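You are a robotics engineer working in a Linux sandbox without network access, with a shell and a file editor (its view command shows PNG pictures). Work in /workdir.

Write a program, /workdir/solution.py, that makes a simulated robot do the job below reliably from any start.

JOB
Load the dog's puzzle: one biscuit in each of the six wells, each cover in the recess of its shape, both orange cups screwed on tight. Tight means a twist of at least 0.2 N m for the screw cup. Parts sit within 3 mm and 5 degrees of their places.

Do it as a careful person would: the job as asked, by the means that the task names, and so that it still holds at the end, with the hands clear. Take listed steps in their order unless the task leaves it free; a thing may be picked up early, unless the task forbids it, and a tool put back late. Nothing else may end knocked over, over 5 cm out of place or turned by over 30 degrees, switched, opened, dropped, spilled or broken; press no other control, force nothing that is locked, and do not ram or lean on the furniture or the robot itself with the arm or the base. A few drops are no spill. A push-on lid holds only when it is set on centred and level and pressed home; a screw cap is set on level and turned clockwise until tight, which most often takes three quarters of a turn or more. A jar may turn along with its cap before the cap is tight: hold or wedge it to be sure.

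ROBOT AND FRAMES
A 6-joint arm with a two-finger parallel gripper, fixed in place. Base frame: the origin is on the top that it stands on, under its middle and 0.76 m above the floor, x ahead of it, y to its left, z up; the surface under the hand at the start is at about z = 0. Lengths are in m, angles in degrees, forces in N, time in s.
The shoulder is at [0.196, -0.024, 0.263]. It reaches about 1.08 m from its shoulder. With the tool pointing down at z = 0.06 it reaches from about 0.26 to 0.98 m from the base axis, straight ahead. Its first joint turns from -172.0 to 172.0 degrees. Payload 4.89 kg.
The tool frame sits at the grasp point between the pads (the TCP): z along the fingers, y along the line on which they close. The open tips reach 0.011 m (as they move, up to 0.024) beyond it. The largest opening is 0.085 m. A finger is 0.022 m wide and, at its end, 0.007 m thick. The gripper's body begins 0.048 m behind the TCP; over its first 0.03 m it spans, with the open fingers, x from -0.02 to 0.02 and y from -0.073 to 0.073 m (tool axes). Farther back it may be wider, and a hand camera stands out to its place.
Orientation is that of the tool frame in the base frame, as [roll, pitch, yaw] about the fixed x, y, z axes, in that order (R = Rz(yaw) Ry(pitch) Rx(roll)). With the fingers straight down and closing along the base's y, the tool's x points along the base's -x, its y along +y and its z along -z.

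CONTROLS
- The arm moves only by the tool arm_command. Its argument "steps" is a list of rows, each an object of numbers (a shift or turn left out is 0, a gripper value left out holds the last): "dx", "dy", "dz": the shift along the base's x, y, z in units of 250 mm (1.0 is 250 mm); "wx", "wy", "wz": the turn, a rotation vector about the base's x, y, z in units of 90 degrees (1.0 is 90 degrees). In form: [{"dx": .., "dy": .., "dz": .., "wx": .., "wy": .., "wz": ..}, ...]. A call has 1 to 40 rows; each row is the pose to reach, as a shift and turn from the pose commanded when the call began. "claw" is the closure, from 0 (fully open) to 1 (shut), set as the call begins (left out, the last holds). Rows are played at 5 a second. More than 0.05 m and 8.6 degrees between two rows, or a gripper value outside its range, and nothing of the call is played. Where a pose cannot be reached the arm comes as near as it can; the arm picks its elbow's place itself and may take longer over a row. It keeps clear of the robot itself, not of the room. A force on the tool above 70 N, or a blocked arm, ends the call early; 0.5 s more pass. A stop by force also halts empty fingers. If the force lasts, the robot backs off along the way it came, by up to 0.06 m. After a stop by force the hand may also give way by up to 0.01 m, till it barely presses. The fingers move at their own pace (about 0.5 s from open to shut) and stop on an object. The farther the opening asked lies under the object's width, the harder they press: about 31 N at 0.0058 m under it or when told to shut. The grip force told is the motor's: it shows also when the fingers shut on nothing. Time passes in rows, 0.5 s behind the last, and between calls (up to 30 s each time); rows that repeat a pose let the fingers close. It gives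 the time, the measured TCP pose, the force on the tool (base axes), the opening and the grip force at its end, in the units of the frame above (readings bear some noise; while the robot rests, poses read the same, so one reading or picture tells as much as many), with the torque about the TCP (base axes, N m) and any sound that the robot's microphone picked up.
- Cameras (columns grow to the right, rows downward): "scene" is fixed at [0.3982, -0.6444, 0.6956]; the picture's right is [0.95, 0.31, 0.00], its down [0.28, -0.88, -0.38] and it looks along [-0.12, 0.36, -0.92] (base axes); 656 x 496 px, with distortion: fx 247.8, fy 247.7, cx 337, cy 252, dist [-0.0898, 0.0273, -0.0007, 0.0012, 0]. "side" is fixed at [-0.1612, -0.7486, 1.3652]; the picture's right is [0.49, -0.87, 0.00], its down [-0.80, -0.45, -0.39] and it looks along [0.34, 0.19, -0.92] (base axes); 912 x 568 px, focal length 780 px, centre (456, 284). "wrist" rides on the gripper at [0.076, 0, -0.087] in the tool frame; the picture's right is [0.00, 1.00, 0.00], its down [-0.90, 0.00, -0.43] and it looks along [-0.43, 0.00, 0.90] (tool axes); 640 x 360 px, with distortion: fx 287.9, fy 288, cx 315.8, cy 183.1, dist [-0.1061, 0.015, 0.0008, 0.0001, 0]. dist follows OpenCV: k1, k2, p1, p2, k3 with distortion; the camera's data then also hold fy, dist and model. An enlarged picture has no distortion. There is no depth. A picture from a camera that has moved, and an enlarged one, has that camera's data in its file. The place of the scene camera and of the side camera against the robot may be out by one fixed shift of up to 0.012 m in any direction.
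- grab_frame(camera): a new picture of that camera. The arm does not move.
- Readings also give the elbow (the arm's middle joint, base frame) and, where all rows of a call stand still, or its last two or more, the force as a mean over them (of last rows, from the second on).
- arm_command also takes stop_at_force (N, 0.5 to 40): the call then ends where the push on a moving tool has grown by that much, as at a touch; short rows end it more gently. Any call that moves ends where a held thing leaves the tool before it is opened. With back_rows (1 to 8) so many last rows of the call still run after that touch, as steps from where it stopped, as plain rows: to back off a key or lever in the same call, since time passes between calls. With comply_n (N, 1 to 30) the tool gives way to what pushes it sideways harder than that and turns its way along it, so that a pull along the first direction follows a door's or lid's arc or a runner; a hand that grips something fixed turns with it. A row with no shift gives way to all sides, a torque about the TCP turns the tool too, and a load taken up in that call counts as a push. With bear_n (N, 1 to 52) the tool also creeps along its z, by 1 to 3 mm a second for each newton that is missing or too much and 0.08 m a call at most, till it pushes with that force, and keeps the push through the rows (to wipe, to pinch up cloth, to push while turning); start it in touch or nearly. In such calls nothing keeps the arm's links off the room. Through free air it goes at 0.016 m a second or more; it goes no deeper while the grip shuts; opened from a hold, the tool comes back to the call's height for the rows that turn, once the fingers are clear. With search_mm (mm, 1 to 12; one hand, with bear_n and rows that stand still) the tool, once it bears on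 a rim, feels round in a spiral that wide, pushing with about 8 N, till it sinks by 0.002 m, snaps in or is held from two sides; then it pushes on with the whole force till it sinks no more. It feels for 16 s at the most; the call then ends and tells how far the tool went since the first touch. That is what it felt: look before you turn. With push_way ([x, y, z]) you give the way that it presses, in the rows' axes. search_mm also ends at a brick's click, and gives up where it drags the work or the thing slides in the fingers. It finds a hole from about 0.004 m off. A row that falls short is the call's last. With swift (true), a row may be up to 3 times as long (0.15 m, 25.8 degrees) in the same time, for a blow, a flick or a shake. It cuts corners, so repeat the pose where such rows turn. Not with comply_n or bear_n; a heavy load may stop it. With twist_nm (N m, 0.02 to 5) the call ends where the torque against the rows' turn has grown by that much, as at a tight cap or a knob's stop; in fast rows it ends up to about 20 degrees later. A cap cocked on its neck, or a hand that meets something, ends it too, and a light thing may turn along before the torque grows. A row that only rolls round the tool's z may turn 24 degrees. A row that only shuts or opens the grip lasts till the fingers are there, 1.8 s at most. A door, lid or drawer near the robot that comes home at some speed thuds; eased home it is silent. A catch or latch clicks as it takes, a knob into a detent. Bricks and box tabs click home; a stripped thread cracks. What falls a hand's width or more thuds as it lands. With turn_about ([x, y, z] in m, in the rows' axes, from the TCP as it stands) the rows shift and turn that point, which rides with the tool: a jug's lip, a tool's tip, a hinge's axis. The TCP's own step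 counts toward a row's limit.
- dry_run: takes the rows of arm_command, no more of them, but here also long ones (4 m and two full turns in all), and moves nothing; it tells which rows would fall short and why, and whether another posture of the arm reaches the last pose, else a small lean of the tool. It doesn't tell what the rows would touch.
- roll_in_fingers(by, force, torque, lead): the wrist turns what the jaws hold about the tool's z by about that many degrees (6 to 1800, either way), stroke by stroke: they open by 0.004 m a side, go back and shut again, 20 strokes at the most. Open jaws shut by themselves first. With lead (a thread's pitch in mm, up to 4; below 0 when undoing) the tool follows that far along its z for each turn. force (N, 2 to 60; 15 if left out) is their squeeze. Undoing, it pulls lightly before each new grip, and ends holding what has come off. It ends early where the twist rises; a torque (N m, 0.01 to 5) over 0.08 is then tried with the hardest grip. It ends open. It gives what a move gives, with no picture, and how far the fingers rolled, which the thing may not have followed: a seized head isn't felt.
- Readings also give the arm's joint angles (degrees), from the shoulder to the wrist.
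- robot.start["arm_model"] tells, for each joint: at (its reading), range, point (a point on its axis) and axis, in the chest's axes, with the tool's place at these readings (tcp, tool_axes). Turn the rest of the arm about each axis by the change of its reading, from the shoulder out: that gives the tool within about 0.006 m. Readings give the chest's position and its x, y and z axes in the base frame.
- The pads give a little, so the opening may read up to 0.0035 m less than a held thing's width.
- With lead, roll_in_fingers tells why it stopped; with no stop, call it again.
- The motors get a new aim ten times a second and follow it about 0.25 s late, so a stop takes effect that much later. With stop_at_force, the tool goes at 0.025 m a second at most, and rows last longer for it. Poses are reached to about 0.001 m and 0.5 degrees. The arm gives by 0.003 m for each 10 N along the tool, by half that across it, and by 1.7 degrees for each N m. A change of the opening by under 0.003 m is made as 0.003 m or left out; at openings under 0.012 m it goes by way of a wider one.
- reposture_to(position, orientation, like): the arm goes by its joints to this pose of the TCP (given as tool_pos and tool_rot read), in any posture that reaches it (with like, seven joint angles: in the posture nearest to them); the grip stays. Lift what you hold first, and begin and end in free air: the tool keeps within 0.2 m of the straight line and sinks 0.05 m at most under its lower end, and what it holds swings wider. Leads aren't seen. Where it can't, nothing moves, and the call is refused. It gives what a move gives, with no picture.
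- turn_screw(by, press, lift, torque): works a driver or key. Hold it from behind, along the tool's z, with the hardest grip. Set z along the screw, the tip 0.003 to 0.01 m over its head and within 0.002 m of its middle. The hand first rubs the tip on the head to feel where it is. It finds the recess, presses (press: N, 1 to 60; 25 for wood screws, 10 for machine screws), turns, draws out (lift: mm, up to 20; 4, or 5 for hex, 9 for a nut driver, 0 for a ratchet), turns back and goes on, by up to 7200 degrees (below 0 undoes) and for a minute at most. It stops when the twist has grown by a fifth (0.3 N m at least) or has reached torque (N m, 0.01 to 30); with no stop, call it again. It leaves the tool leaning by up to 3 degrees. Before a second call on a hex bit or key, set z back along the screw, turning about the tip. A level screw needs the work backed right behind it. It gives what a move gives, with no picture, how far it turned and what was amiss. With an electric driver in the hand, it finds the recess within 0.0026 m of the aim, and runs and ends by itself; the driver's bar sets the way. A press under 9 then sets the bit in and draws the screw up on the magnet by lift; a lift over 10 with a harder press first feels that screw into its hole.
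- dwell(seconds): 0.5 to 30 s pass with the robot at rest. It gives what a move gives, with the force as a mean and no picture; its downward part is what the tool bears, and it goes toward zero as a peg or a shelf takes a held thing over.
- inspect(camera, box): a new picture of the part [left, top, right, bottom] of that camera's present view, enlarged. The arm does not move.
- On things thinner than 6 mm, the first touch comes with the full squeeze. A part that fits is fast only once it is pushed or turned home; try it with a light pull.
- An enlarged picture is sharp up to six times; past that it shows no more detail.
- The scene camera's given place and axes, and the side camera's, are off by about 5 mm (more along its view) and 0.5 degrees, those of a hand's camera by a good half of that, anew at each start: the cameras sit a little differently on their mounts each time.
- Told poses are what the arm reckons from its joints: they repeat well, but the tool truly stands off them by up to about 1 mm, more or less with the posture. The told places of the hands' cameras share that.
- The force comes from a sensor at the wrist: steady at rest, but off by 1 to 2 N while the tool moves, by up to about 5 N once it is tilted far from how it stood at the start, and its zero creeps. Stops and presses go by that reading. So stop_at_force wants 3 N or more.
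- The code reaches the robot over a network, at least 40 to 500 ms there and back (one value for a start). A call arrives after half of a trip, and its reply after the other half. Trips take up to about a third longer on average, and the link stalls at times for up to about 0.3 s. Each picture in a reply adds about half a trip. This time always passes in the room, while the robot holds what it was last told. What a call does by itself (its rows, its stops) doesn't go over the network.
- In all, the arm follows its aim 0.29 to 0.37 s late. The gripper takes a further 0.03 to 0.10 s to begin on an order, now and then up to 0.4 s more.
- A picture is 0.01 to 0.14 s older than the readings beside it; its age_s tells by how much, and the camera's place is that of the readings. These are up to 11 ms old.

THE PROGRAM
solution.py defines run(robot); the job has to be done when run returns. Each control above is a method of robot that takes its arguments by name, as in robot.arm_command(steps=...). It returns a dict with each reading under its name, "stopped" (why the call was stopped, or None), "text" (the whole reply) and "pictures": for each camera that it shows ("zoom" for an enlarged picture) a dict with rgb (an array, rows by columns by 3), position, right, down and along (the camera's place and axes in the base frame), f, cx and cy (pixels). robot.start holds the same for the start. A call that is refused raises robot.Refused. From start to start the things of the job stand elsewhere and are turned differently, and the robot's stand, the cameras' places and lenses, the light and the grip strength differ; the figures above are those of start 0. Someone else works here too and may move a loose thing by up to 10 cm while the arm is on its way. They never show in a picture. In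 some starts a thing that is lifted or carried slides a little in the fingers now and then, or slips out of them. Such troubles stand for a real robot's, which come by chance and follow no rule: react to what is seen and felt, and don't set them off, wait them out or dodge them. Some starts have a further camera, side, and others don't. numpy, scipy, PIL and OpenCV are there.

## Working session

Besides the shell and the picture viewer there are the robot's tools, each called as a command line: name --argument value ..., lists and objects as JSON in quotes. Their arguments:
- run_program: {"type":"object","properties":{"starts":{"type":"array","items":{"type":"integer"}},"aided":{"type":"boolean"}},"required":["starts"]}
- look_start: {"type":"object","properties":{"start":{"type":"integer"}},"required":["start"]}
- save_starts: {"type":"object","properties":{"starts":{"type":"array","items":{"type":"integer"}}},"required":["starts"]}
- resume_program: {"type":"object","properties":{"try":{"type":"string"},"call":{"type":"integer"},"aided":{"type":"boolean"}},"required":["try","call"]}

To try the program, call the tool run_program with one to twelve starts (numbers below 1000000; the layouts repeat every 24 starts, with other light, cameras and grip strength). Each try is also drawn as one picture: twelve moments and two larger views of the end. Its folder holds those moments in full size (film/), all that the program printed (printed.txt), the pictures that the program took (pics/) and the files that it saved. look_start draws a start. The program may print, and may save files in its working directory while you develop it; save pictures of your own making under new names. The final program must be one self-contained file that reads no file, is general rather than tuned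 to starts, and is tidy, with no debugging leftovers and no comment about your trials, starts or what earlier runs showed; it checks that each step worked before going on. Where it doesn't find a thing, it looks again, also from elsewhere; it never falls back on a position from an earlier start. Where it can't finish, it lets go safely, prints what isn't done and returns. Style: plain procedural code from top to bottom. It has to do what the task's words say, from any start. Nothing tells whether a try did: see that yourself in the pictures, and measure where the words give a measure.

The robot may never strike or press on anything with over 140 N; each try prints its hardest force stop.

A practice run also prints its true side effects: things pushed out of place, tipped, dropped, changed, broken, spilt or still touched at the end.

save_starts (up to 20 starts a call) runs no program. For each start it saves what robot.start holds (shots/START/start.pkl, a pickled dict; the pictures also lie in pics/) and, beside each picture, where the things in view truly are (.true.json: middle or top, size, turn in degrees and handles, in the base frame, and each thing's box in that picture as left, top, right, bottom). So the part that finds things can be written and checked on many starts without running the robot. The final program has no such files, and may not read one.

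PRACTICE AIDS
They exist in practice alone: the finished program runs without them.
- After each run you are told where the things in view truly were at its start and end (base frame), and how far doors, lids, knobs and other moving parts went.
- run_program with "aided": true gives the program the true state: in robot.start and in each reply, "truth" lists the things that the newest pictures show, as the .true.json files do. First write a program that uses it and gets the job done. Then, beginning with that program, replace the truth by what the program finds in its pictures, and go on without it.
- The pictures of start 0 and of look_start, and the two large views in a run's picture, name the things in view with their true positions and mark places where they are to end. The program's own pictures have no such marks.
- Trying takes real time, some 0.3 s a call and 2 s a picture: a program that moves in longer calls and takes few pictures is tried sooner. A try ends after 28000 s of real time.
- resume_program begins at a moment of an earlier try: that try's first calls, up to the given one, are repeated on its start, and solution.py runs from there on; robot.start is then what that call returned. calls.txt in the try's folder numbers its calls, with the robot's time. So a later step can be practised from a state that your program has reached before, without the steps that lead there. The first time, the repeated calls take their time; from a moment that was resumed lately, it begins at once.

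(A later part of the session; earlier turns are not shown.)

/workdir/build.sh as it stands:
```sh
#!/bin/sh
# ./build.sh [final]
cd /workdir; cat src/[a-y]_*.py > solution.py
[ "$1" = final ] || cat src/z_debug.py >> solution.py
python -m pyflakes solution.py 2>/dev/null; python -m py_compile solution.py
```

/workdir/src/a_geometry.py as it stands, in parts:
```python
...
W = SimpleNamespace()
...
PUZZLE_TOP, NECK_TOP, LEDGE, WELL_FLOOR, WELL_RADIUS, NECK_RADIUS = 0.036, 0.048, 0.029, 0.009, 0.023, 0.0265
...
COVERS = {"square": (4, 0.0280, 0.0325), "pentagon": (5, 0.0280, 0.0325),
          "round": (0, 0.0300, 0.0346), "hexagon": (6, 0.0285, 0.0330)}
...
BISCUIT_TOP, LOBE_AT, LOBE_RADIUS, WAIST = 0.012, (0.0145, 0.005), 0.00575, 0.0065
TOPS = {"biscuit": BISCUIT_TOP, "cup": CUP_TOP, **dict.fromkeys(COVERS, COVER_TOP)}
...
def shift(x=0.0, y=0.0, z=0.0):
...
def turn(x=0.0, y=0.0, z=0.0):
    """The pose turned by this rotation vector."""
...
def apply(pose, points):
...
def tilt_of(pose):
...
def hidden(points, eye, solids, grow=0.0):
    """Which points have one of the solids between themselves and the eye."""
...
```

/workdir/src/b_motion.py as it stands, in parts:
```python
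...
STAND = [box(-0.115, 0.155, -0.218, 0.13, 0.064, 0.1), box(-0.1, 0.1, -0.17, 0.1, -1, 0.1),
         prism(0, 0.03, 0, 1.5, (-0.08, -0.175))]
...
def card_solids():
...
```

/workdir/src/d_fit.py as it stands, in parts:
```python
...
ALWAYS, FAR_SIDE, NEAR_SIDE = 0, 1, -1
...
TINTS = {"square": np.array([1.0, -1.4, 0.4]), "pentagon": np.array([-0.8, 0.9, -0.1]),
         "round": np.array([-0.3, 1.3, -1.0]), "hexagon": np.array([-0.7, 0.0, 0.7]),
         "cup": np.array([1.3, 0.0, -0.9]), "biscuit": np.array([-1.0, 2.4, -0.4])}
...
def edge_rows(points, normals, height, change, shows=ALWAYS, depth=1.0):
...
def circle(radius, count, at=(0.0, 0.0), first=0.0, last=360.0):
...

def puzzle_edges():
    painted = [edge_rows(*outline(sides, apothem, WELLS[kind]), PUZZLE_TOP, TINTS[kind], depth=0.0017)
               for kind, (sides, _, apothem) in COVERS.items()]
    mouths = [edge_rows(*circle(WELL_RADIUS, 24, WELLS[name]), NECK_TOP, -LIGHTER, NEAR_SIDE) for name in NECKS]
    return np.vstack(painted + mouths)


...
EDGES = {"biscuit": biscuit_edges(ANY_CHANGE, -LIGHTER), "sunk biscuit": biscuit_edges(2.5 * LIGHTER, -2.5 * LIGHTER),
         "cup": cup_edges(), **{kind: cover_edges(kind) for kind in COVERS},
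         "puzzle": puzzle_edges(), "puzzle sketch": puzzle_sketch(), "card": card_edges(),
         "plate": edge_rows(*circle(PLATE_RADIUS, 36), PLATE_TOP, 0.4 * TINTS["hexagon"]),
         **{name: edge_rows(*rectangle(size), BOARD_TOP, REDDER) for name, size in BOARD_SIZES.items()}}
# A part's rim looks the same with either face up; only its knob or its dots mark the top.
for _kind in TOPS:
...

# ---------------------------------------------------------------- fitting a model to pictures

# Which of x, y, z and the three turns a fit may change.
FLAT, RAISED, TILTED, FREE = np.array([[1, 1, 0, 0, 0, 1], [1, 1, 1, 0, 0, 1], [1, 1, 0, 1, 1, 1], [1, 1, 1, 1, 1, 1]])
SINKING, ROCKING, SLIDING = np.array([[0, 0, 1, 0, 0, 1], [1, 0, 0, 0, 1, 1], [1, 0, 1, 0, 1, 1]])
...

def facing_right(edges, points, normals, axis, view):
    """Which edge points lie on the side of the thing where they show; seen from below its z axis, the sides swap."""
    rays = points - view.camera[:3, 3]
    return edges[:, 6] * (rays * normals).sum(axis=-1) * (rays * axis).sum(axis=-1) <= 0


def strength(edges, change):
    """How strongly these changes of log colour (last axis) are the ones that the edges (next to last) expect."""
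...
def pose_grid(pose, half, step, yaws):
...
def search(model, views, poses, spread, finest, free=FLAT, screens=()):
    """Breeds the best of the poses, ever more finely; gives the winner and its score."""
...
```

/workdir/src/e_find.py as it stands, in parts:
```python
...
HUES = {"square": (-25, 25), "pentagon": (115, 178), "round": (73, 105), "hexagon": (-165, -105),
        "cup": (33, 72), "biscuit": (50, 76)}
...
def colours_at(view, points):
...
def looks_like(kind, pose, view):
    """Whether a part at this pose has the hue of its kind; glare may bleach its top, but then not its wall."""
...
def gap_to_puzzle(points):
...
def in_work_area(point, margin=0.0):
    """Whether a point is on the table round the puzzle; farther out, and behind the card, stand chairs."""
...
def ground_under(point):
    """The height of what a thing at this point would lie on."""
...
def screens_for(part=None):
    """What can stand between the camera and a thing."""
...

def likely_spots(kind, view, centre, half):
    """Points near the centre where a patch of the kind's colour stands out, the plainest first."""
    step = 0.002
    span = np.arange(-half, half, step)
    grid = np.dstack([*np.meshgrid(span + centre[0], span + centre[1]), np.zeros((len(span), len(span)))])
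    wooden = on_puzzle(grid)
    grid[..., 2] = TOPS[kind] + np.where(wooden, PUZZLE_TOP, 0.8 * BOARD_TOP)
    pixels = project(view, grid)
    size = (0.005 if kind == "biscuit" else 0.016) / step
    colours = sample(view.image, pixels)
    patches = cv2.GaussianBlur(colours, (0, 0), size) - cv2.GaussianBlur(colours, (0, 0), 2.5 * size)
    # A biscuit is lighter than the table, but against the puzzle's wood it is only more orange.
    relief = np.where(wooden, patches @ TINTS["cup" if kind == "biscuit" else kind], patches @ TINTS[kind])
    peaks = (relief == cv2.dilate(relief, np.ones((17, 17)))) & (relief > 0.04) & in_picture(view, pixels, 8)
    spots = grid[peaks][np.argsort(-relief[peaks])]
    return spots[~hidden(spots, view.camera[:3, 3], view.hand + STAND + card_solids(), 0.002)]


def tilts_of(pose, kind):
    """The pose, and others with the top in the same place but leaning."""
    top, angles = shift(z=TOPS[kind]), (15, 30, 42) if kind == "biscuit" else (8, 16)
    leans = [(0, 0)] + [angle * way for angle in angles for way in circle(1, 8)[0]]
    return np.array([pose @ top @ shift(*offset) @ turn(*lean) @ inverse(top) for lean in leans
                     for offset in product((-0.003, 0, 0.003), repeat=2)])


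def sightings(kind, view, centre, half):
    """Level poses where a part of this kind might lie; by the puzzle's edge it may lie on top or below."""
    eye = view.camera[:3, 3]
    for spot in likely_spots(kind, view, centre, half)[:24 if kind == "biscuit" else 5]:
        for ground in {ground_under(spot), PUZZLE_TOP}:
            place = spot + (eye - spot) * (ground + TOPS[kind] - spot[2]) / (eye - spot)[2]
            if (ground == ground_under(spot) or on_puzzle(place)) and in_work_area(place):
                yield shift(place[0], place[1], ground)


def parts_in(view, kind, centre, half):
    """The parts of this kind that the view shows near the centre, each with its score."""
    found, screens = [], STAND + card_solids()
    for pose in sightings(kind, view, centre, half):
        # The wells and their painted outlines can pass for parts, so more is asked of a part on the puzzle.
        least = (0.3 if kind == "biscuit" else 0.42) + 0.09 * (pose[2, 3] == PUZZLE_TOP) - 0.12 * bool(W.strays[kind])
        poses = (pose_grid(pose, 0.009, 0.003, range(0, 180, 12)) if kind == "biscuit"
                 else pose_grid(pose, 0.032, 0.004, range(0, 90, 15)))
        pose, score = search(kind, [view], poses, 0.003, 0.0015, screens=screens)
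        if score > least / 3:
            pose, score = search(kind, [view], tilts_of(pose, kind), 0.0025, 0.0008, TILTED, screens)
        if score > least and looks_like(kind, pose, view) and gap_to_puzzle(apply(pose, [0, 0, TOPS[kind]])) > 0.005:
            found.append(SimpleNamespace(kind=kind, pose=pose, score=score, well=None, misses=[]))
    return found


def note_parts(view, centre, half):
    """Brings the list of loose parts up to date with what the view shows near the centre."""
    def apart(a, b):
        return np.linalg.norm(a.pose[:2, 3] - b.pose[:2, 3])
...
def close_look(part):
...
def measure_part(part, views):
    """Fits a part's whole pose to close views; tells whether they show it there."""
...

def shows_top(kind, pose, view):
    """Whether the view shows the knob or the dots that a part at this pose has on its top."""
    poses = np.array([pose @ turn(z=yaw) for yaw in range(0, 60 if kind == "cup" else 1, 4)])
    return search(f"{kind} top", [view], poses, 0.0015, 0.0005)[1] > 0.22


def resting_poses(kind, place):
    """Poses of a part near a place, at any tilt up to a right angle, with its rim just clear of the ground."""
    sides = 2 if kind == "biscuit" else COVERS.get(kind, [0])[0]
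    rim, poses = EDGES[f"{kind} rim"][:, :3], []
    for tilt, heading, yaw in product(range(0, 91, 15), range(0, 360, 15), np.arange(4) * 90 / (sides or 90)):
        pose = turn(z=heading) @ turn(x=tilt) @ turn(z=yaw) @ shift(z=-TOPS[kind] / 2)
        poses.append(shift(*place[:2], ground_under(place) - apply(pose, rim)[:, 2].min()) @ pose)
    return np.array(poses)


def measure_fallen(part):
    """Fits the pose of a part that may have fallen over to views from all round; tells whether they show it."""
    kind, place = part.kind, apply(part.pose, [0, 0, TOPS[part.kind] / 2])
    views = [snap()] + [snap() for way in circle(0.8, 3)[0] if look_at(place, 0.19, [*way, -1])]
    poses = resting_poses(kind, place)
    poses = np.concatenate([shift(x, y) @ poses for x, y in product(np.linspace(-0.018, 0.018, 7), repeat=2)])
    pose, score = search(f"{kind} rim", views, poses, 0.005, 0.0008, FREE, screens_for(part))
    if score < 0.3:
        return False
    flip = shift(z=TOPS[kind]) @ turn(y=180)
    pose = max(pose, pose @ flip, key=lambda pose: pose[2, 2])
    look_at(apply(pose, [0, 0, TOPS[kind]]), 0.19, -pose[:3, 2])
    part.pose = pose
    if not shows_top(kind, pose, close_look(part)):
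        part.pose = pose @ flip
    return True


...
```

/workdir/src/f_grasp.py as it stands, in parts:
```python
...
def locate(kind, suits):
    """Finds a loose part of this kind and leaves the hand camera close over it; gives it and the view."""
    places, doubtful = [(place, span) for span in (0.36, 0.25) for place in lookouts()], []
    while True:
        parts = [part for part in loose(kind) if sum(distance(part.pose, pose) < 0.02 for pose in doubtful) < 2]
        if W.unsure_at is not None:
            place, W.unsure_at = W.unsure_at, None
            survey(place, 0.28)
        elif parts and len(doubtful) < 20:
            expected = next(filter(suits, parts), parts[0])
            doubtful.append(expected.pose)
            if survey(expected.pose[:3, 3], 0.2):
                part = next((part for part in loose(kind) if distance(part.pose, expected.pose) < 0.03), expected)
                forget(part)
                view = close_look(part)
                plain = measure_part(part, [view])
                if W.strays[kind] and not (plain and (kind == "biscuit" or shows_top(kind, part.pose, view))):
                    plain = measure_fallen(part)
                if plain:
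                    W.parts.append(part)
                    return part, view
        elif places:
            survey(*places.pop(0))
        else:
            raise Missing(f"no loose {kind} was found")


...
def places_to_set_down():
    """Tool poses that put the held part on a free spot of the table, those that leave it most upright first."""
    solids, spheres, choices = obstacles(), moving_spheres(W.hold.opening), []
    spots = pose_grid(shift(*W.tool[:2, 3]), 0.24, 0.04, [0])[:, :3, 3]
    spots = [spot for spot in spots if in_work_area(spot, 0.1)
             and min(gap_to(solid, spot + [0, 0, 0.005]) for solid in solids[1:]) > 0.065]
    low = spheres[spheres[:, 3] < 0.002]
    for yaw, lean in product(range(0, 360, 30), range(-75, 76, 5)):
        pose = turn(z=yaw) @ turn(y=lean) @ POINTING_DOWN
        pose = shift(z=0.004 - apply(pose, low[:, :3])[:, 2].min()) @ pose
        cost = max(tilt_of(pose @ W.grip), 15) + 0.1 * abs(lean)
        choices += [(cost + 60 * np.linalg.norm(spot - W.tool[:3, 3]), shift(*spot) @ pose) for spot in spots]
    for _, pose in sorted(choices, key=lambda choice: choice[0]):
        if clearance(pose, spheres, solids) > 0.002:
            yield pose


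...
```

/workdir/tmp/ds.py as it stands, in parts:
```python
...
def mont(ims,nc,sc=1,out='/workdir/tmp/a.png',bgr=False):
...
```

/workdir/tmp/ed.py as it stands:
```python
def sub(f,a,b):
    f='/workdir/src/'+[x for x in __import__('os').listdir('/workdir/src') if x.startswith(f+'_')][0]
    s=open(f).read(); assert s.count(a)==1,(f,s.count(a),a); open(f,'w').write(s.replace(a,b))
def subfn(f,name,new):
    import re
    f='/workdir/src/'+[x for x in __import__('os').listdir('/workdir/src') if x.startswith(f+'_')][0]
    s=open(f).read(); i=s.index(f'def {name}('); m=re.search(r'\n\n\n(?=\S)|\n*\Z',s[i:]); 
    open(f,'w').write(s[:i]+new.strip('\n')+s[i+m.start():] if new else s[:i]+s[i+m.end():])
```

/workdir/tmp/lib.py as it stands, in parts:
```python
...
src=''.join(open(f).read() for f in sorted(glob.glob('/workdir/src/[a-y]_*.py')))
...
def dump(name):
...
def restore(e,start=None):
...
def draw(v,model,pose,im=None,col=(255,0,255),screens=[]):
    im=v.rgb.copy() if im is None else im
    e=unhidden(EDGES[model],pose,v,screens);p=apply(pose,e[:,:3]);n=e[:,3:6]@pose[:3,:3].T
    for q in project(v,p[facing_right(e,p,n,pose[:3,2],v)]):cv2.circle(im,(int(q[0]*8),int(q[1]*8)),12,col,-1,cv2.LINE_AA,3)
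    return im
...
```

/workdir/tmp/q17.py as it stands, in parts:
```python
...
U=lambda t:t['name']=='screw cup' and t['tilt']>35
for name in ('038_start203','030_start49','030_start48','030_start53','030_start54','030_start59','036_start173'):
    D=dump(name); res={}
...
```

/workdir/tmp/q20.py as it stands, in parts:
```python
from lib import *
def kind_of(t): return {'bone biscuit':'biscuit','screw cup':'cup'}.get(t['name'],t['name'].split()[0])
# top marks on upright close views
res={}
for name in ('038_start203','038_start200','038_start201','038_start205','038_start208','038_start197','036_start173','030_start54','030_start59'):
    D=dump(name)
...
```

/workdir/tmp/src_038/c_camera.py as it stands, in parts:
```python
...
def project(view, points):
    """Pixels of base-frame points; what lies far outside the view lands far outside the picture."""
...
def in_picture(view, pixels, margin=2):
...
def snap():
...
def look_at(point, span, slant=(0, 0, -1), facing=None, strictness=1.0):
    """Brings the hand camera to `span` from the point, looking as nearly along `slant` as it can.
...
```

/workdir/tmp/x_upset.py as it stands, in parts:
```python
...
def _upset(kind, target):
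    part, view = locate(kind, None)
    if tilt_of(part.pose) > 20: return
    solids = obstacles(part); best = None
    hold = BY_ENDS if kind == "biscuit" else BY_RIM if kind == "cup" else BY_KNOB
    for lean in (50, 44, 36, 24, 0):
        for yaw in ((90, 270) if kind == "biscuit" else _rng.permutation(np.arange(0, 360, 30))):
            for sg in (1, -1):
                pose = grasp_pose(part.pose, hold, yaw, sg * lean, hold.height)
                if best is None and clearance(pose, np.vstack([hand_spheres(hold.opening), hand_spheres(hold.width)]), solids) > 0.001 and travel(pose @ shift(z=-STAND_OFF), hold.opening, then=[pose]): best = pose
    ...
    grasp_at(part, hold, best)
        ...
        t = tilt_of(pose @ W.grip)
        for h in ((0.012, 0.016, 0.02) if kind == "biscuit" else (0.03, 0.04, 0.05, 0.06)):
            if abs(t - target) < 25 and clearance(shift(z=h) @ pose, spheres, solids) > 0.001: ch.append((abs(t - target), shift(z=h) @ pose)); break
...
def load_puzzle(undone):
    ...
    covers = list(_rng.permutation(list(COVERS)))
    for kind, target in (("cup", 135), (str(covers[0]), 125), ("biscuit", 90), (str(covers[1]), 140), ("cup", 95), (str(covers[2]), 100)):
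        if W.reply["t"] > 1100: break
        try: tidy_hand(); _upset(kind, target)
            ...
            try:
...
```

```bash
cd /workdir; grep -A14 'turn_up cup' runs/039_start53/log.txt | cut -c1-200 | head -50;  grep -A8 'turn_up [ph]' runs/039_start59/log.txt | cut -c1-200; cd tmp; cat > q21.py <<'E'
from lib import *
ims=[]
for name in ('039_start53','039_start59'):
    D=dump(name)
    for e in D:
        if 'file' not in e or e['held'] or not e['truth']: continue
        for t in e['truth']:
            if t['name']=='screw cup' and 80<t['tilt']<100:
                v=restore(e); q=project(v,np.array(t['centre'])); d=np.linalg.norm(t['centre']-v.camera[:3,3])
                if in_picture(v,q,20) and len(ims)<8 and d<0.4:
                    ims.append(v.rgb); print(name,e['n'],d, [np.round(s-t['centre'],3) for s in likely_spots('cup',v,np.array(t['centre']),0.1)[:3]])
mont(ims,3,0.8)
E
python q21.py
```

```text
 [159s #72] turn_up cup<168.1 -736.2 24.9 y46.5 t1.4>s0.57
  feel_to False goal <156.0 -733.3 23.8 y-12.4 t58.8> at <156.0 -733.3 23.8 y-12.4 t58.8> F [-3.6, -0.3, 0.6]
  set_opening 0.0509 -> 0.0572 37.3N
  feel_to True goal <122.7 -725.1 37.5 y180.0 t50.0> at <122.5 -725.9 38.7 y-180.0 t50.2> F [-1.9, -0.2, 1.1]
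  set_opening 0.0850 -> 0.0852 0.0N
 [190s #84] survey [ 125.5 -725.9    0. ] 0.28
  look_at True [-86.5   0.7   0.2  -0.4 -15.  -91.7]
  note_parts squ(202,-807 0.73) cup(195,-724 0.57) rou(298,-824 0.77) bis(248,-81 0.69) bis(388,-161 0.68) bis(328,-264 0.67) pen(406,-723 0.66) bis(224,-228 0.61) bis(225,-150 0.59) hex(403,-924 0.57
  -> survey True
 SEEN cup 1 [screw cup [64.  1. 12.] tilt 180 z [0.0, 0.023]]
 [196s #87] survey [ 195.4 -724.4    0.9] 0.2
  look_at True [-81.    0.7   0.1  -0.4 -15.  -91.7]
  note_parts squ(204,-806 0.75) rou(299,-824 0.62) cup(190,-724 0.57) bis(248,-81 0.69) bis(388,-161 0.68) bis(328,-264 0.67) pen(406,-723 0.66) bis(224,-228 0.61) bis(225,-150 0.59) hex(403,-924 0.57
  -> survey True
  search cup (v91) (<192.9 -724.3 1.7 y16.4 t6.3>,0.5764)
--
 [227s #104] turn_up cup<190.9 -724.3 25.0 y172.0 t0.4>s0.57
  feel_to False goal <178.6 -725.2 23.6 y4.6 t60.2> at <178.6 -725.2 23.6 y4.6 t60.2> F [-3.6, -0.8, -0.2]
  set_opening 0.0510 -> 0.0576 37.9N
  feel_to True goal <143.9 -727.5 36.0 y180.0 t50.0> at <143.3 -728.3 39.8 y-179.9 t50.0> F [-2.7, -0.8, 1.0]
  set_opening 0.0850 -> 0.0852 0.1N
 [263s #117] survey [ 146.2 -728.3    0. ] 0.28
  look_at True [-84.9   0.7   0.2  -0.4 -15.  -91.7]
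  note_parts squ(203,-806 0.73) cup(217,-729 0.56) bis(248,-81 0.69) bis(388,-161 0.68) bis(328,-264 0.67) pen(406,-723 0.66) rou(299,-824 0.62) bis(224,-228 0.61) bis(225,-150 0.59) hex(403,-924 0.57
  -> survey True
 SEEN cup 1 [screw cup [66. -2. 12.] tilt 180 z [0.0, 0.023]]
 [269s #120] survey [ 216.7 -728.9    0.9] 0.2
  look_at True [-79.5   0.7   0.1  -0.4 -15.  -91.6]
  note_parts squ(203,-807 0.76) rou(299,-824 0.74) cup(213,-731 0.57) bis(248,-81 0.69) bis(388,-161 0.68) bis(328,-264 0.67) pen(406,-723 0.66) bis(224,-228 0.61) bis(225,-150 0.59) hex(403,-924 0.57
  -> survey True
  search cup (v124) (<212.8 -730.0 1.4 y70.3 t3.2>,0.5725)
--
 [299s #137] turn_up cup<213.7 -729.3 24.8 y72.1 t1.9>s0.57
  feel_to False goal <201.2 -725.4 22.7 y-15.7 t63.5> at <201.2 -725.4 22.7 y-15.7 t63.5> F [-4.1, -0.3, 0.3]
  set_opening 0.0509 -> 0.0584 38.2N
  feel_to True goal <127.2 -714.1 37.1 y180.0 t50.0> at <126.5 -714.9 39.0 y179.9 t50.1> F [-2.9, -0.6, 0.8]
  set_opening 0.0850 -> 0.0852 0.1N
 [339s #151] survey [ 129.8 -714.9    0. ] 0.28
  look_at True [-86.1   0.7   0.2  -0.4 -15.  -91.7]
  note_parts squ(203,-806 0.73) cup(206,-718 0.56) rou(299,-824 0.74) bis(248,-81 0.69) bis(388,-161 0.68) bis(328,-264 0.67) pen(406,-723 0.66) bis(224,-228 0.61) bis(225,-150 0.59) hex(403,-924 0.57
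  -> survey True
 SEEN cup 1 [screw cup [72. -2. 12.] tilt 180 z [0.0, 0.023]]
 [345s #154] survey [ 205.7 -717.9    0.9] 0.2
  look_at True [-80.1   0.7   0.1  -0.4 -15.  -91.7]
  note_parts squ(203,-806 0.75) rou(299,-824 0.70) cup(202,-717 0.57) bis(248,-81 0.69) bis(388,-161 0.68) bis(328,-264 0.67) pen(406,-723 0.66) bis(224,-228 0.61) bis(225,-150 0.59) hex(403,-924 0.57
  -> survey True
  search cup (v158) (<201.4 -715.4 1.7 y34.3 t5.7>,0.5739)
--
 [375s #171] turn_up cup<202.0 -717.0 25.1 y-114.1 t2.5>s0.57
  feel_to False goal <214.4 -715.8 24.2 y-174.3 t57.5> at <214.4 -715.8 24.2 y-174.3 t57.5> F [1.3, 0.5, -1.0]
 [518s #222] turn_up pentagon<413.7 -207.2 26.4 y168.4 t46.9>s0.34
  feel_to False goal <429.4 -207.3 29.0 y-150.7 t65.6> at <429.4 -207.3 29.0 y-150.7 t65.6> F [-1.9, 0.2, 1.3]
  set_opening 0.0528 -> 0.0628 23.2N
  feel_to False goal <465.7 -210.1 25.1 y-150.0 t45.0> at <465.7 -210.1 25.1 y-150.0 t45.0> F [3.2, 0.5, 1.9]
  set_opening 0.0850 -> 0.085 0.0N
 [552s #234] survey [ 472.5 -206.2    0. ] 0.28
  look_at True [-29.1   0.5   0.2  -0.7 -15.  -92.6]
  note_parts pen(474,-209 0.80) bis(277,-202 0.71) bis(368,-204 0.70) bis(357,-39 0.65) cup(739,318 0.82) hex(830,479 0.76) squ(904,404 0.73) bis(460,-2 0.71) bis(393,22 0.62) rou(816,199 0.58) cup(74
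  -> survey True
--
 [772s #327] turn_up hexagon<711.9 33.1 27.0 y127.0 t46.1>s0.36
  feel_to False goal <723.5 41.8 30.7 y-142.1 t58.9> at <723.5 41.8 30.7 y-142.1 t58.9> F [-3.1, 2.2, 0.5]
  set_opening 0.0553 -> 0.0655 24.5N
  feel_to True goal <751.0 62.2 25.2 y-150.0 t45.0> at <750.7 62.3 27.0 y-150.1 t45.5> F [2.7, 0.7, 1.0]
  set_opening 0.0850 -> 0.085 0.0N
 [806s #339] survey [757.   65.8   0. ] 0.28
  look_at True [-4.1  0.7  0.2 14.8 -2.4 -9.2]
  note_parts hex(760,67 0.83) rou(816,197 0.70) cup(744,-162 0.53) pen(475,-208 0.77) bis(460,-2 0.71) bis(357,-38 0.70) bis(367,-203 0.65) bis(393,22 0.62) squ(904,406 0.58) bis(581,-45 0.53) bis(277
  -> survey True
039_start53 256 0.24647586336957855 [array([ 0.  , -0.  , -0.01]), array([ 0.1 , -0.1 , -0.01]), array([ 0.1 ,  0.06, -0.01])]
039_start59 291 0.24181458071232337 [array([ 0.  , -0.  , -0.01]), array([-0.1 ,  0.04, -0.01])]
```

View /workdir/tmp/a.png

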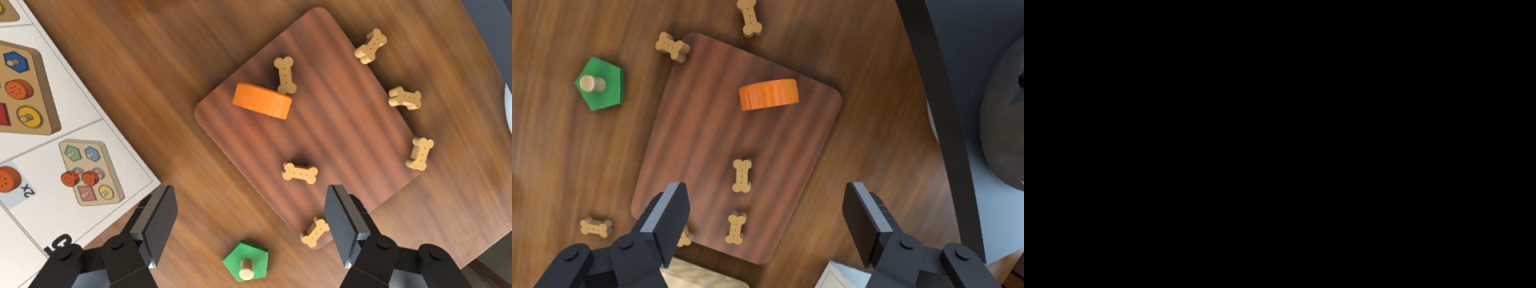

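```bash
cd /workdir/tmp; cat > q22.py <<'E'
from lib import *
import inspect
def kind_of(t): return {'bone biscuit':'biscuit','screw cup':'cup'}.get(t['name'],t['name'].split()[0])
s=src[src.index('def likely_spots'):src.index('def tilts_of')].replace('def likely_spots','def ls2').replace('return spots[~hidden(spots, view.camera[:3, 3], view.hand + STAND + card_solids(), 0.002)]','k=~hidden(spots, view.camera[:3, 3], view.hand + STAND + card_solids(), 0.002); return spots[k], np.sort(relief[peaks])[::-1][k]')
exec(s)
R={}
for name in ('039_start53','039_start59','038_start203','030_start48','030_start53','030_start54','030_start59','036_start173','038_start205','038_start207'):
    D=dump(name); n=0
    for e in D:
        if 'file' not in e or e['held'] or not e['truth'] or e['white'] is None or e['stack'][-1]!='survey': continue
        T=[t for t in e['truth'] if t['name'] in('bone biscuit','screw cup') or ('cover' in t['name'] and 'board' not in t['name'])]
        n+=1
        if n%3 and not any(35<t['tilt']<170 for t in T): continue
        v=restore(e); ray=v.camera[:3,:3]@[0,-0.15,1]; c=v.camera[:3,3]-ray*v.camera[2,3]/ray[2]; half=0.8*np.linalg.norm(c-v.camera[:3,3])
        for k in TOPS:
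            if k=='biscuit': continue
            for sp,r in list(zip(*ls2(k,v,c,half)))[:3]:
                if not in_work_area(sp): continue
                t=min(T,key=lambda t:np.linalg.norm((t['centre']-sp)[:2])) if T else None
                near=t and np.linalg.norm((t['centre']-sp)[:2])<0.035
                red,green,blue=np.median(colours_at(v,sp+np.c_[circle(.012,12)[0],np.zeros(12)]),axis=0)-W.white
                hue=np.degrees(np.arctan2(green-blue,red-green)); ok=HUES[k][0]<hue<HUES[k][1] and np.hypot(green-blue,red-green)>0.25
                lab=('upset' if 35<t['tilt']<170 else 'flat') if near and kind_of(t)==k else 'otherpart' if near else 'phantom'
                if lab in('upset',) or ok: R.setdefault((k,lab),[]).append(r if ok else -r)
for k in sorted(R): r=np.sort(R[k]); print(k,len(r),np.percentile(r,[0,10,50,90,97,100]))
E
time python q22.py
```

```text
Traceback (most recent call last):
  File "/workdir/tmp/q22.py", line 10, in <module>
    if 'file' not in e or e['held'] or not e['truth'] or e['white'] is None or e['stack'][-1]!='survey': continue
                                                                               ~~~~~~~~~~^^^^
IndexError: list index out of range

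real	0m0.493s
user	0m0.591s
sys	0m0.058s
```

```bash
cd /workdir/tmp; sed -i "s/e\['stack'\]\[-1\]!='survey'/e['stack'][-1:]!=['survey']/" q22.py; time python q22.py
```

```text
('cup', 'flat') 229 [0.23 0.35 0.48 0.55 0.58 0.63]
('cup', 'otherpart') 42 [0.04 0.07 0.11 0.5  0.53 0.55]
('cup', 'phantom') 966 [0.04 0.07 0.15 0.29 0.35 0.49]
('cup', 'upset') 9 [0.35 0.36 0.45 0.62 0.63 0.63]
('hexagon', 'flat') 82 [0.21 0.41 0.51 0.58 0.64 0.68]
('hexagon', 'otherpart') 9 [0.37 0.43 0.46 0.48 0.51 0.52]
('hexagon', 'phantom') 90 [0.13 0.2  0.25 0.28 0.39 0.46]
('hexagon', 'upset') 27 [-0.36  0.28  0.41  0.5   0.67  0.67]
('pentagon', 'flat') 80 [0.17 0.26 0.31 0.38 0.38 0.44]
('pentagon', 'otherpart') 22 [0.19 0.23 0.28 0.3  0.31 0.33]
('pentagon', 'phantom') 1 [0.08 0.08 0.08 0.08 0.08 0.08]
('pentagon', 'upset') 20 [0.13 0.19 0.28 0.31 0.48 0.48]
('round', 'flat') 107 [0.1  0.27 0.35 0.46 0.56 0.58]
('round', 'otherpart') 9 [0.08 0.08 0.11 0.36 0.39 0.39]
('round', 'phantom') 10 [0.05 0.05 0.1  0.16 0.18 0.19]
('round', 'upset') 9 [0.21 0.23 0.26 0.43 0.43 0.44]
('square', 'flat') 97 [0.08 0.21 0.26 0.34 0.36 0.37]
('square', 'otherpart') 19 [0.05 0.14 0.31 0.37 0.38 0.38]
('square', 'phantom') 93 [0.04 0.04 0.06 0.11 0.13 0.29]
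real	0m51.399s
user	0m49.892s
sys	0m0.825s
```

```bash
cd /workdir/tmp; cat > e2.py <<'E'
from ed import *
s=open('/workdir/src/d_fit.py').read()
i=s.index("# A part's rim looks the same"); j=s.index("\n\n\n# ---------------------------------------------------------------- fitting")
s=s[:i]+'''EDGES |= {f"{kind} {name}": edges for kind in TOPS for name, edges in zip(("rim", "top"), rim_and_top(kind))}'''+s[j:]
open('/workdir/src/d_fit.py','w').write(s)
sub('d','''def puzzle_edges():''','''def rim_and_top(kind):
    """A part's rims, bevelled so that they outline it from any side, and the knob or dots that mark its top."""
    rim, top = np.split(EDGES[kind].copy(), [44 if kind == "biscuit" else 72])
    if kind == "biscuit":
        rim = np.vstack([edge_rows(rim[:, :2], rim[:, 3:5], height, 0.5 * TINTS[kind], side, 0.004)
                         for height, side in ((BISCUIT_TOP, FAR_SIDE), (0.0, NEAR_SIDE))])
    rim[:, 3:6] = 0.8 * rim[:, 3:6] + 0.6 * rim[:, 6:7] * [0, 0, 1]
    return rim, top


def puzzle_edges():''')
subfn('d','facing_right','''
def facing_right(edges, points, normals, axis, view):
    """Which edge points lie on the side of the thing where they show; seen from its underside, the sides swap."""
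    rays = points - view.camera[:3, 3]
    along = (rays * axis).sum(axis=-1)
    return edges[:, 6] * ((rays * normals).sum(axis=-1) - along * edges[:, 5]) * along <= 0
''')
subfn('e','resting_poses','')
sub('e','''def sightings(kind, view, centre, half):''','''def fit_rim(kind, views, place, screens):
    """Fits a part that may lie any way up near a place; gives the pose that has its top uppermost, and the score."""
    sides = 2 if kind == "biscuit" else COVERS.get(kind, [0])[0]
    rim, poses = EDGES[f"{kind} rim"][:, :3], []
    for tilt, heading, yaw in product(range(0, 91, 15), range(0, 360, 15), range(0, 360 // sides, 90 // sides)
                                      if sides else [0]):
        pose = turn(z=heading) @ turn(x=tilt) @ turn(z=yaw) @ shift(z=-TOPS[kind] / 2)
        poses.append(shift(*place[:2], ground_under(place) - apply(pose, rim)[:, 2].min()) @ pose)
    offsets = np.linspace(-1, 1, 5) * (0.007 if kind == "biscuit" else 0.014)
    poses = np.concatenate([shift(x, y) @ poses for x, y in product(offsets, repeat=2)])
    pose, score = search(f"{kind} rim", views, poses, 0.7 * offsets[3], 0.001, FREE, screens)
    return max(pose, flipped(pose, kind), key=lambda pose: pose[2, 2]), score


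def flipped(pose, kind):
    return pose @ shift(z=TOPS[kind]) @ turn(y=180)


def sightings(kind, view, centre, half):''')
subfn('e','parts_in','''
def parts_in(view, kind, centre, half):
    """The parts of this kind that the view shows near the centre, each with its score."""
    found, screens = [], STAND + card_solids()
    for sighting in sightings(kind, view, centre, half):
        # The wells and their painted outlines can pass for parts, so more is asked of a part on the puzzle.
        least = (0.3 if kind == "biscuit" else 0.42) + 0.09 * (sighting[2, 3] == PUZZLE_TOP)
        poses = (pose_grid(sighting, 0.009, 0.003, range(0, 180, 12)) if kind == "biscuit"
                 else pose_grid(sighting, 0.032, 0.004, range(0, 90, 15)))
        pose, score = search(kind, [view], poses, 0.003, 0.0015, screens=screens)
        if score > least / 3:
            pose, score = search(kind, [view], tilts_of(pose, kind), 0.0025, 0.0008, TILTED, screens)
        if score < least and W.strays[kind]:
            pose, score = fit_rim(kind, [view], sighting[:3, 3], screens)
            score -= 0.1
        if score > least and looks_like(kind, pose, view) and gap_to_puzzle(apply(pose, [0, 0, TOPS[kind]])) > 0.005:
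            found.append(SimpleNamespace(kind=kind, pose=pose, score=score, well=None, misses=[]))
    return found
''')
subfn('e','measure_fallen','''
def measure_fallen(part):
    """Fits the pose of a part that may have fallen over to views from all round; tells whether they show it."""
    kind, place = part.kind, apply(part.pose, [0, 0, TOPS[part.kind] / 2])
    views = [snap()] + [snap() for way in circle(0.8, 3)[0] if look_at(place, 0.19, [*way, -1])]
    part.pose, score = fit_rim(kind, views, place, screens_for(part))
    if score < 0.35:
        return False
    look_at(apply(part.pose, [0, 0, TOPS[kind]]), 0.19, -part.pose[:3, 2])
    if not shows_top(part, close_look(part)):
        part.pose = flipped(part.pose, kind)
    return True
''')
subfn('e','shows_top','''
def shows_top(part, view):
    """Whether the view shows the knob or the dots that the part has on its top."""
    poses = np.array([part.pose @ turn(z=yaw) for yaw in range(0, 60 if part.kind == "cup" else 1, 4)])
    return search(f"{part.kind} top", [view], poses, 0.0015, 0.0005)[1] > 0.22
''')
sub('f','''                plain = measure_part(part, [view])
                if W.strays[kind] and not (plain and (kind == "biscuit" or shows_top(kind, part.pose, view))):
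                    plain = measure_fallen(part)
                if plain:''','''                found = measure_part(part, [view])
                upright = found and tilt_of(part.pose) < 45 and (kind == "biscuit" or shows_top(part, view))
                if W.strays[kind] and not upright:
                    found = measure_fallen(part)
                if found:''')
sub('f','''        cost = max(tilt_of(pose @ W.grip), 15) + 0.1 * abs(lean)
''','''        # Let go at a steep tilt, a part falls over again; it is rather stood on its edge and taken anew.
        tilt = tilt_of(pose @ W.grip)
        cost = (tilt if tilt < (72 if W.held.kind in COVERS else 55) else 80 + 2 * abs(tilt - 88)) + 0.3 * abs(lean)
''')
E
python e2.py; cat > q23.py <<'E'
from lib import *
def kind_of(t): return {'bone biscuit':'biscuit','screw cup':'cup'}.get(t['name'],t['name'].split()[0])
R={}
for name in ('039_start53','039_start59','038_start203','030_start48','030_start49','030_start53','030_start54','030_start59'):
    D=dump(name); n=0
    for e in D:
        if 'file' not in e or e['held'] or not e['truth'] or e['white'] is None or e['stack'][-1:]!=['survey']: continue
        T=[t for t in e['truth'] if t['name'] in('bone biscuit','screw cup') or ('cover' in t['name'] and 'board' not in t['name'])]
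        v=restore(e); ray=v.camera[:3,:3]@[0,-0.15,1]; c=v.camera[:3,3]-ray*v.camera[2,3]/ray[2]; half=0.8*np.linalg.norm(c-v.camera[:3,3])
        U=[t for t in T if 40<t['tilt']<170 and gap_to_puzzle(np.array(t['centre']))>0 and abs((t['centre']-c)[:2]).max()<half-.02 and in_picture(v,project(v,np.array(t['centre'])),25) and not hidden(np.array([t['centre']]),v.camera[:3,3],v.hand+STAND+card_solids(),0.01)[0]]
        n+=1
        ks={kind_of(t) for t in U} if n%12 else set(TOPS)
        for k in ks:
            if sum(map(len,[r for kk,r in R.items() if kk[0]==k and kk[1]=='upset']))>14 and n%12: continue
            W.strays[k]=1; t0=time.time(); P=parts_in(v,k,c,half); R.setdefault((k,'time'),[]).append(time.time()-t0)
            for t in U:
                if kind_of(t)==k: R.setdefault((k,'upset'),[]).append(max([p.score for p in P if np.linalg.norm((apply(p.pose,[0,0,TOPS[k]/2])-t['centre'])[:2])<0.025]+[0]))
            for p in P:
                m=apply(p.pose,[0,0,TOPS[k]/2]); near=[t for t in T if np.linalg.norm((m-t['centre'])[:2])<0.035]
                if not near: R.setdefault((k,'phantom'),[]).append(p.score)
                elif not any(kind_of(t)==k for t in near): R.setdefault((k,'other'),[]).append(p.score)
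for k in sorted(R): r=np.sort(R[k]); print(k,len(r),r if k[1]!='time' else r.mean().round(1))
E
time python q23.py
```

```text
Still running in the background as job /tmp/bash_jobs.1000/4e9bf96646f9 (pid 13507).
```

```bash
sleep 120; cat /tmp/bash_jobs.1000/4e9bf96646f9/stdout /tmp/bash_jobs.1000/4e9bf96646f9/stderr
```

```text
(no output)
```

```bash
kill -- -$(cat /tmp/bash_jobs.1000/4e9bf96646f9/pid); cd /workdir/tmp; cat > e3.py <<'E'
from ed import *
subfn('e','fit_rim','''
def fit_rim(kind, views, place, screens):
    """Fits a part that may lie any way up near a place; gives the pose that has its top uppermost, and the score."""
    sides = COVERS[kind][0] if kind in COVERS else 0
    yaws = range(0, 360 // sides, 120 // sides) if sides else (0, 90) if kind == "biscuit" else (0,)
    angles = list(product(range(0, 360, 20), range(0, 91, 18), yaws))
    poses = np.tile(np.eye(4), (len(angles), 1, 1))
    poses[:, :3, :3] = Rotation.from_euler("ZXZ", angles, degrees=True).as_matrix()
    poses = poses @ shift(z=-TOPS[kind] / 2)
    lowest = (poses[:, 2, :3] @ EDGES[f"{kind} rim"][:, :3].T).min(axis=1)
    poses[:, 2, 3] = ground_under(place) - lowest
    step = 0.004 if kind == "biscuit" else 0.009
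    poses = np.concatenate([shift(*place[:2] + offset) @ poses for offset in product((-step, 0, step), repeat=2)])
    pose, score = search(f"{kind} rim", views, poses, 0.6 * step, 0.001, FREE, screens)
    return max(pose, flipped(pose, kind), key=lambda pose: pose[2, 2]), score
''')
sub('e','''    for sighting in sightings(kind, view, centre, half):
''','''    for rank, sighting in enumerate(sightings(kind, view, centre, half)):
''')
sub('e','''        if score < least and W.strays[kind]:''','''        if score < least and W.strays[kind] and rank < 12:''')
E
python e3.py; sed -i 's/n%12/n%25/g; s/>14 and/>9 and/' q23.py; time timeout 500 python q23.py
```

```text
('biscuit', 'other') 4 [0.32 0.34 0.35 0.41]
('biscuit', 'phantom') 10 [0.3  0.31 0.31 0.33 0.33 0.33 0.38 0.43 0.48 0.48]
('biscuit', 'time') 32 2.1
('biscuit', 'upset') 11 [0.31 0.32 0.33 0.34 0.37 0.43 0.49 0.5  0.51 0.51 0.52]
('cup', 'other') 1 [0.44]
('cup', 'phantom') 1 [0.42]
('cup', 'time') 31 0.6
('cup', 'upset') 8 [0.   0.   0.43 0.48 0.61 0.62 0.62 0.63]
('hexagon', 'time') 33 0.6
('hexagon', 'upset') 10 [0.   0.44 0.54 0.56 0.57 0.57 0.58 0.61 0.64 0.64]
('pentagon', 'time') 33 0.4
('pentagon', 'upset') 10 [0.   0.45 0.53 0.53 0.54 0.55 0.62 0.68 0.68 0.71]
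('round', 'time') 29 0.5
('round', 'upset') 6 [0.47 0.47 0.53 0.59 0.61 0.63]
('square', 'time') 23 0.4
real	2m34.283s
user	2m27.064s
sys	0m7.755s
```

```bash
cd /workdir; sed -i 's/(0.012, 0.016, 0.02) if kind == "biscuit" else (0.03, 0.04, 0.05, 0.06)/(0.024, 0.027, 0.03) if kind == "biscuit" else (0.03, 0.04, 0.05, 0.06, 0.07)/; s/(("cup", 135), (str(covers\[0\]), 125), ("biscuit", 90), (str(covers\[1\]), 140), ("cup", 95), (str(covers\[2\]), 100))/(("biscuit", 90), ("cup", 112), (str(covers[0]), 100), ("biscuit", 90), (str(covers[1]), 115), ("cup", 95))/; s/> 1100: break/> 850: break/' tmp/x_upset.py; ./build.sh; cat tmp/x_upset.py >> solution.py; python -c "import solution"
```

```text
(no output)
```

run_program --starts '[48,61]' --aided true

```text
start 48: the program ran to its end; ended at 710 s after 307 calls; force stops 0; side effects: none; picture: runs/040_start48/film.png
truly, at the start (base frame, m): dog puzzle middle [0.329, -0.508, 0.024], turned -85.0 degrees; bone biscuit middle [0.331, -0.182, 0.016], turned 133.0 degrees; bone biscuit middle [0.204, -0.285, 0.006], turned -162.0 degrees; bone biscuit middle [0.41, -0.092, 0.016], turned -1.0 degrees; bone biscuit middle [0.229, -0.089, 0.011], turned -92.0 degrees; bone biscuit middle [0.232, -0.166, 0.015], turned 57.0 degrees; bone biscuit middle [0.285, -0.239, 0.016], turned 74.0 degrees; square cover middle [0.298, -0.925, 0.026], turned -90.0 degrees; pentagon cover middle [0.323, -0.714, 0.026], turned -8.0 degrees; round cover middle [0.319, -0.802, 0.026], turned -172.0 degrees; hexagon cover middle [0.402, -0.925, 0.026], turned -90.0 degrees; screw cup middle [0.208, -0.767, 0.012], turned -128.0 degrees; screw cup middle [0.402, -0.825, 0.022], turned -90.0 degrees; biscuit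 board middle [0.335, -0.196, 0.005], turned -91.0 degrees; leaflet middle [0.597, -0.479, 0.133], turned -88.0 degrees
truly, at the end (base frame, m): dog puzzle middle [0.329, -0.508, 0.024], turned -85.0 degrees; bone biscuit middle [0.178, -0.717, 0.006], turned -111.0 degrees; bone biscuit middle [0.204, -0.285, 0.006], turned -162.0 degrees; bone biscuit middle [0.515, -0.215, 0.006], turned -29.0 degrees; bone biscuit middle [0.229, -0.089, 0.011], turned -92.0 degrees; bone biscuit middle [0.232, -0.166, 0.015], turned 57.0 degrees; bone biscuit middle [0.285, -0.238, 0.016], turned 74.0 degrees; square cover middle [0.145, -0.778, 0.016], turned -60.0 degrees; pentagon cover middle [0.324, -0.714, 0.026], turned -8.0 degrees; round cover middle [0.319, -0.804, 0.026], turned -172.0 degrees; hexagon cover middle [0.278, -0.772, 0.031], turned 41.0 degrees; screw cup middle [0.213, -0.765, 0.012], turned -127.0 degrees; screw cup middle [0.175, -0.621, 0.012], turned 48.0 degrees; cover board middle [0.35, -0.825, 0.005], turned -90.0 degrees; leaflet middle [0.597, -0.479, 0.133], turned -88.0 degrees
Not done: the biscuit of the square well.
Not done: the cover of the square well.
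Not done: the biscuit of the pentagon well.
Not done: the cover of the pentagon well.
Not done: the biscuit of the round well.
Not done: the cover of the round well.
Not done: the biscuit of the hexagon well.
Not done: the cover of the hexagon well.
Not done: the biscuit of the far neck well.
Not done: the cup of the far neck well.
Not done: the biscuit of the near neck well.
Not done: the cup of the near neck well.

start 61: the program ran to its end; ended at 867 s after 346 calls; force stops 0; side effects: none; picture: runs/040_start61/film.png
truly, at the start (base frame, m): dog puzzle middle [0.495, -0.441, 0.024], turned 78.0 degrees; bone biscuit middle [0.05, -0.314, 0.006], turned 32.0 degrees; bone biscuit middle [0.155, -0.316, 0.016], turned -31.0 degrees; bone biscuit middle [0.259, -0.454, 0.014], turned 41.0 degrees; bone biscuit middle [0.096, -0.4, 0.016], turned -15.0 degrees; bone biscuit middle [0.041, -0.412, 0.006], turned 99.0 degrees; bone biscuit middle [0.338, -0.394, 0.016], turned -87.0 degrees; square cover middle [0.859, -0.224, 0.021], turned 87.0 degrees; pentagon cover middle [0.687, -0.296, 0.026], turned -178.0 degrees; round cover middle [0.825, -0.402, 0.026], turned 0.0 degrees; hexagon cover middle [0.925, -0.298, 0.026], turned 0.0 degrees; screw cup middle [0.754, -0.492, 0.012], turned 62.0 degrees; screw cup middle [0.767, -0.278, 0.022], turned 173.0 degrees; leaflet middle [0.402, -0.106, 0.133], turned -7.0 degrees; pepper mill middle [0.527, 0.071, 0.09], turned 100.0 degrees; pillar candle middle [0.612, 0.075, 0.067], turned -2.0 degrees
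truly, at the end (base frame, m): dog puzzle middle [0.495, -0.441, 0.024], turned 78.0 degrees; bone biscuit middle [0.05, -0.314, 0.006], turned 32.0 degrees; bone biscuit middle [0.155, -0.316, 0.016], turned -31.0 degrees; bone biscuit middle [0.259, -0.455, 0.014], turned 41.0 degrees; bone biscuit middle [0.711, -0.574, 0.006], turned 27.0 degrees; bone biscuit middle [0.041, -0.412, 0.006], turned 99.0 degrees; bone biscuit middle [0.338, -0.394, 0.016], turned -87.0 degrees; square cover middle [0.859, -0.224, 0.021], turned 87.0 degrees; pentagon cover middle [0.687, -0.296, 0.026], turned -178.0 degrees; round cover middle [0.311, -0.512, 0.016], turned -94.0 degrees; hexagon cover middle [0.925, -0.298, 0.026], turned 0.0 degrees; screw cup middle [0.281, -0.27, 0.022], turned 43.0 degrees; screw cup middle [0.767, -0.278, 0.022], turned 173.0 degrees; cover board middle [0.825, -0.35, 0.005], turned 0.0 degrees
Not done: the biscuit of the square well.
Not done: the cover of the square well.
Not done: the biscuit of the pentagon well.
Not done: the cover of the pentagon well.
Not done: the biscuit of the round well.
Not done: the cover of the round well.
Not done: the biscuit of the hexagon well.
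Not done: the cover of the hexagon well.
Not done: the biscuit of the far neck well.
Not done: the cup of the far neck well.
Not done: the biscuit of the near neck well.
Not done: the cup of the near neck well.
```

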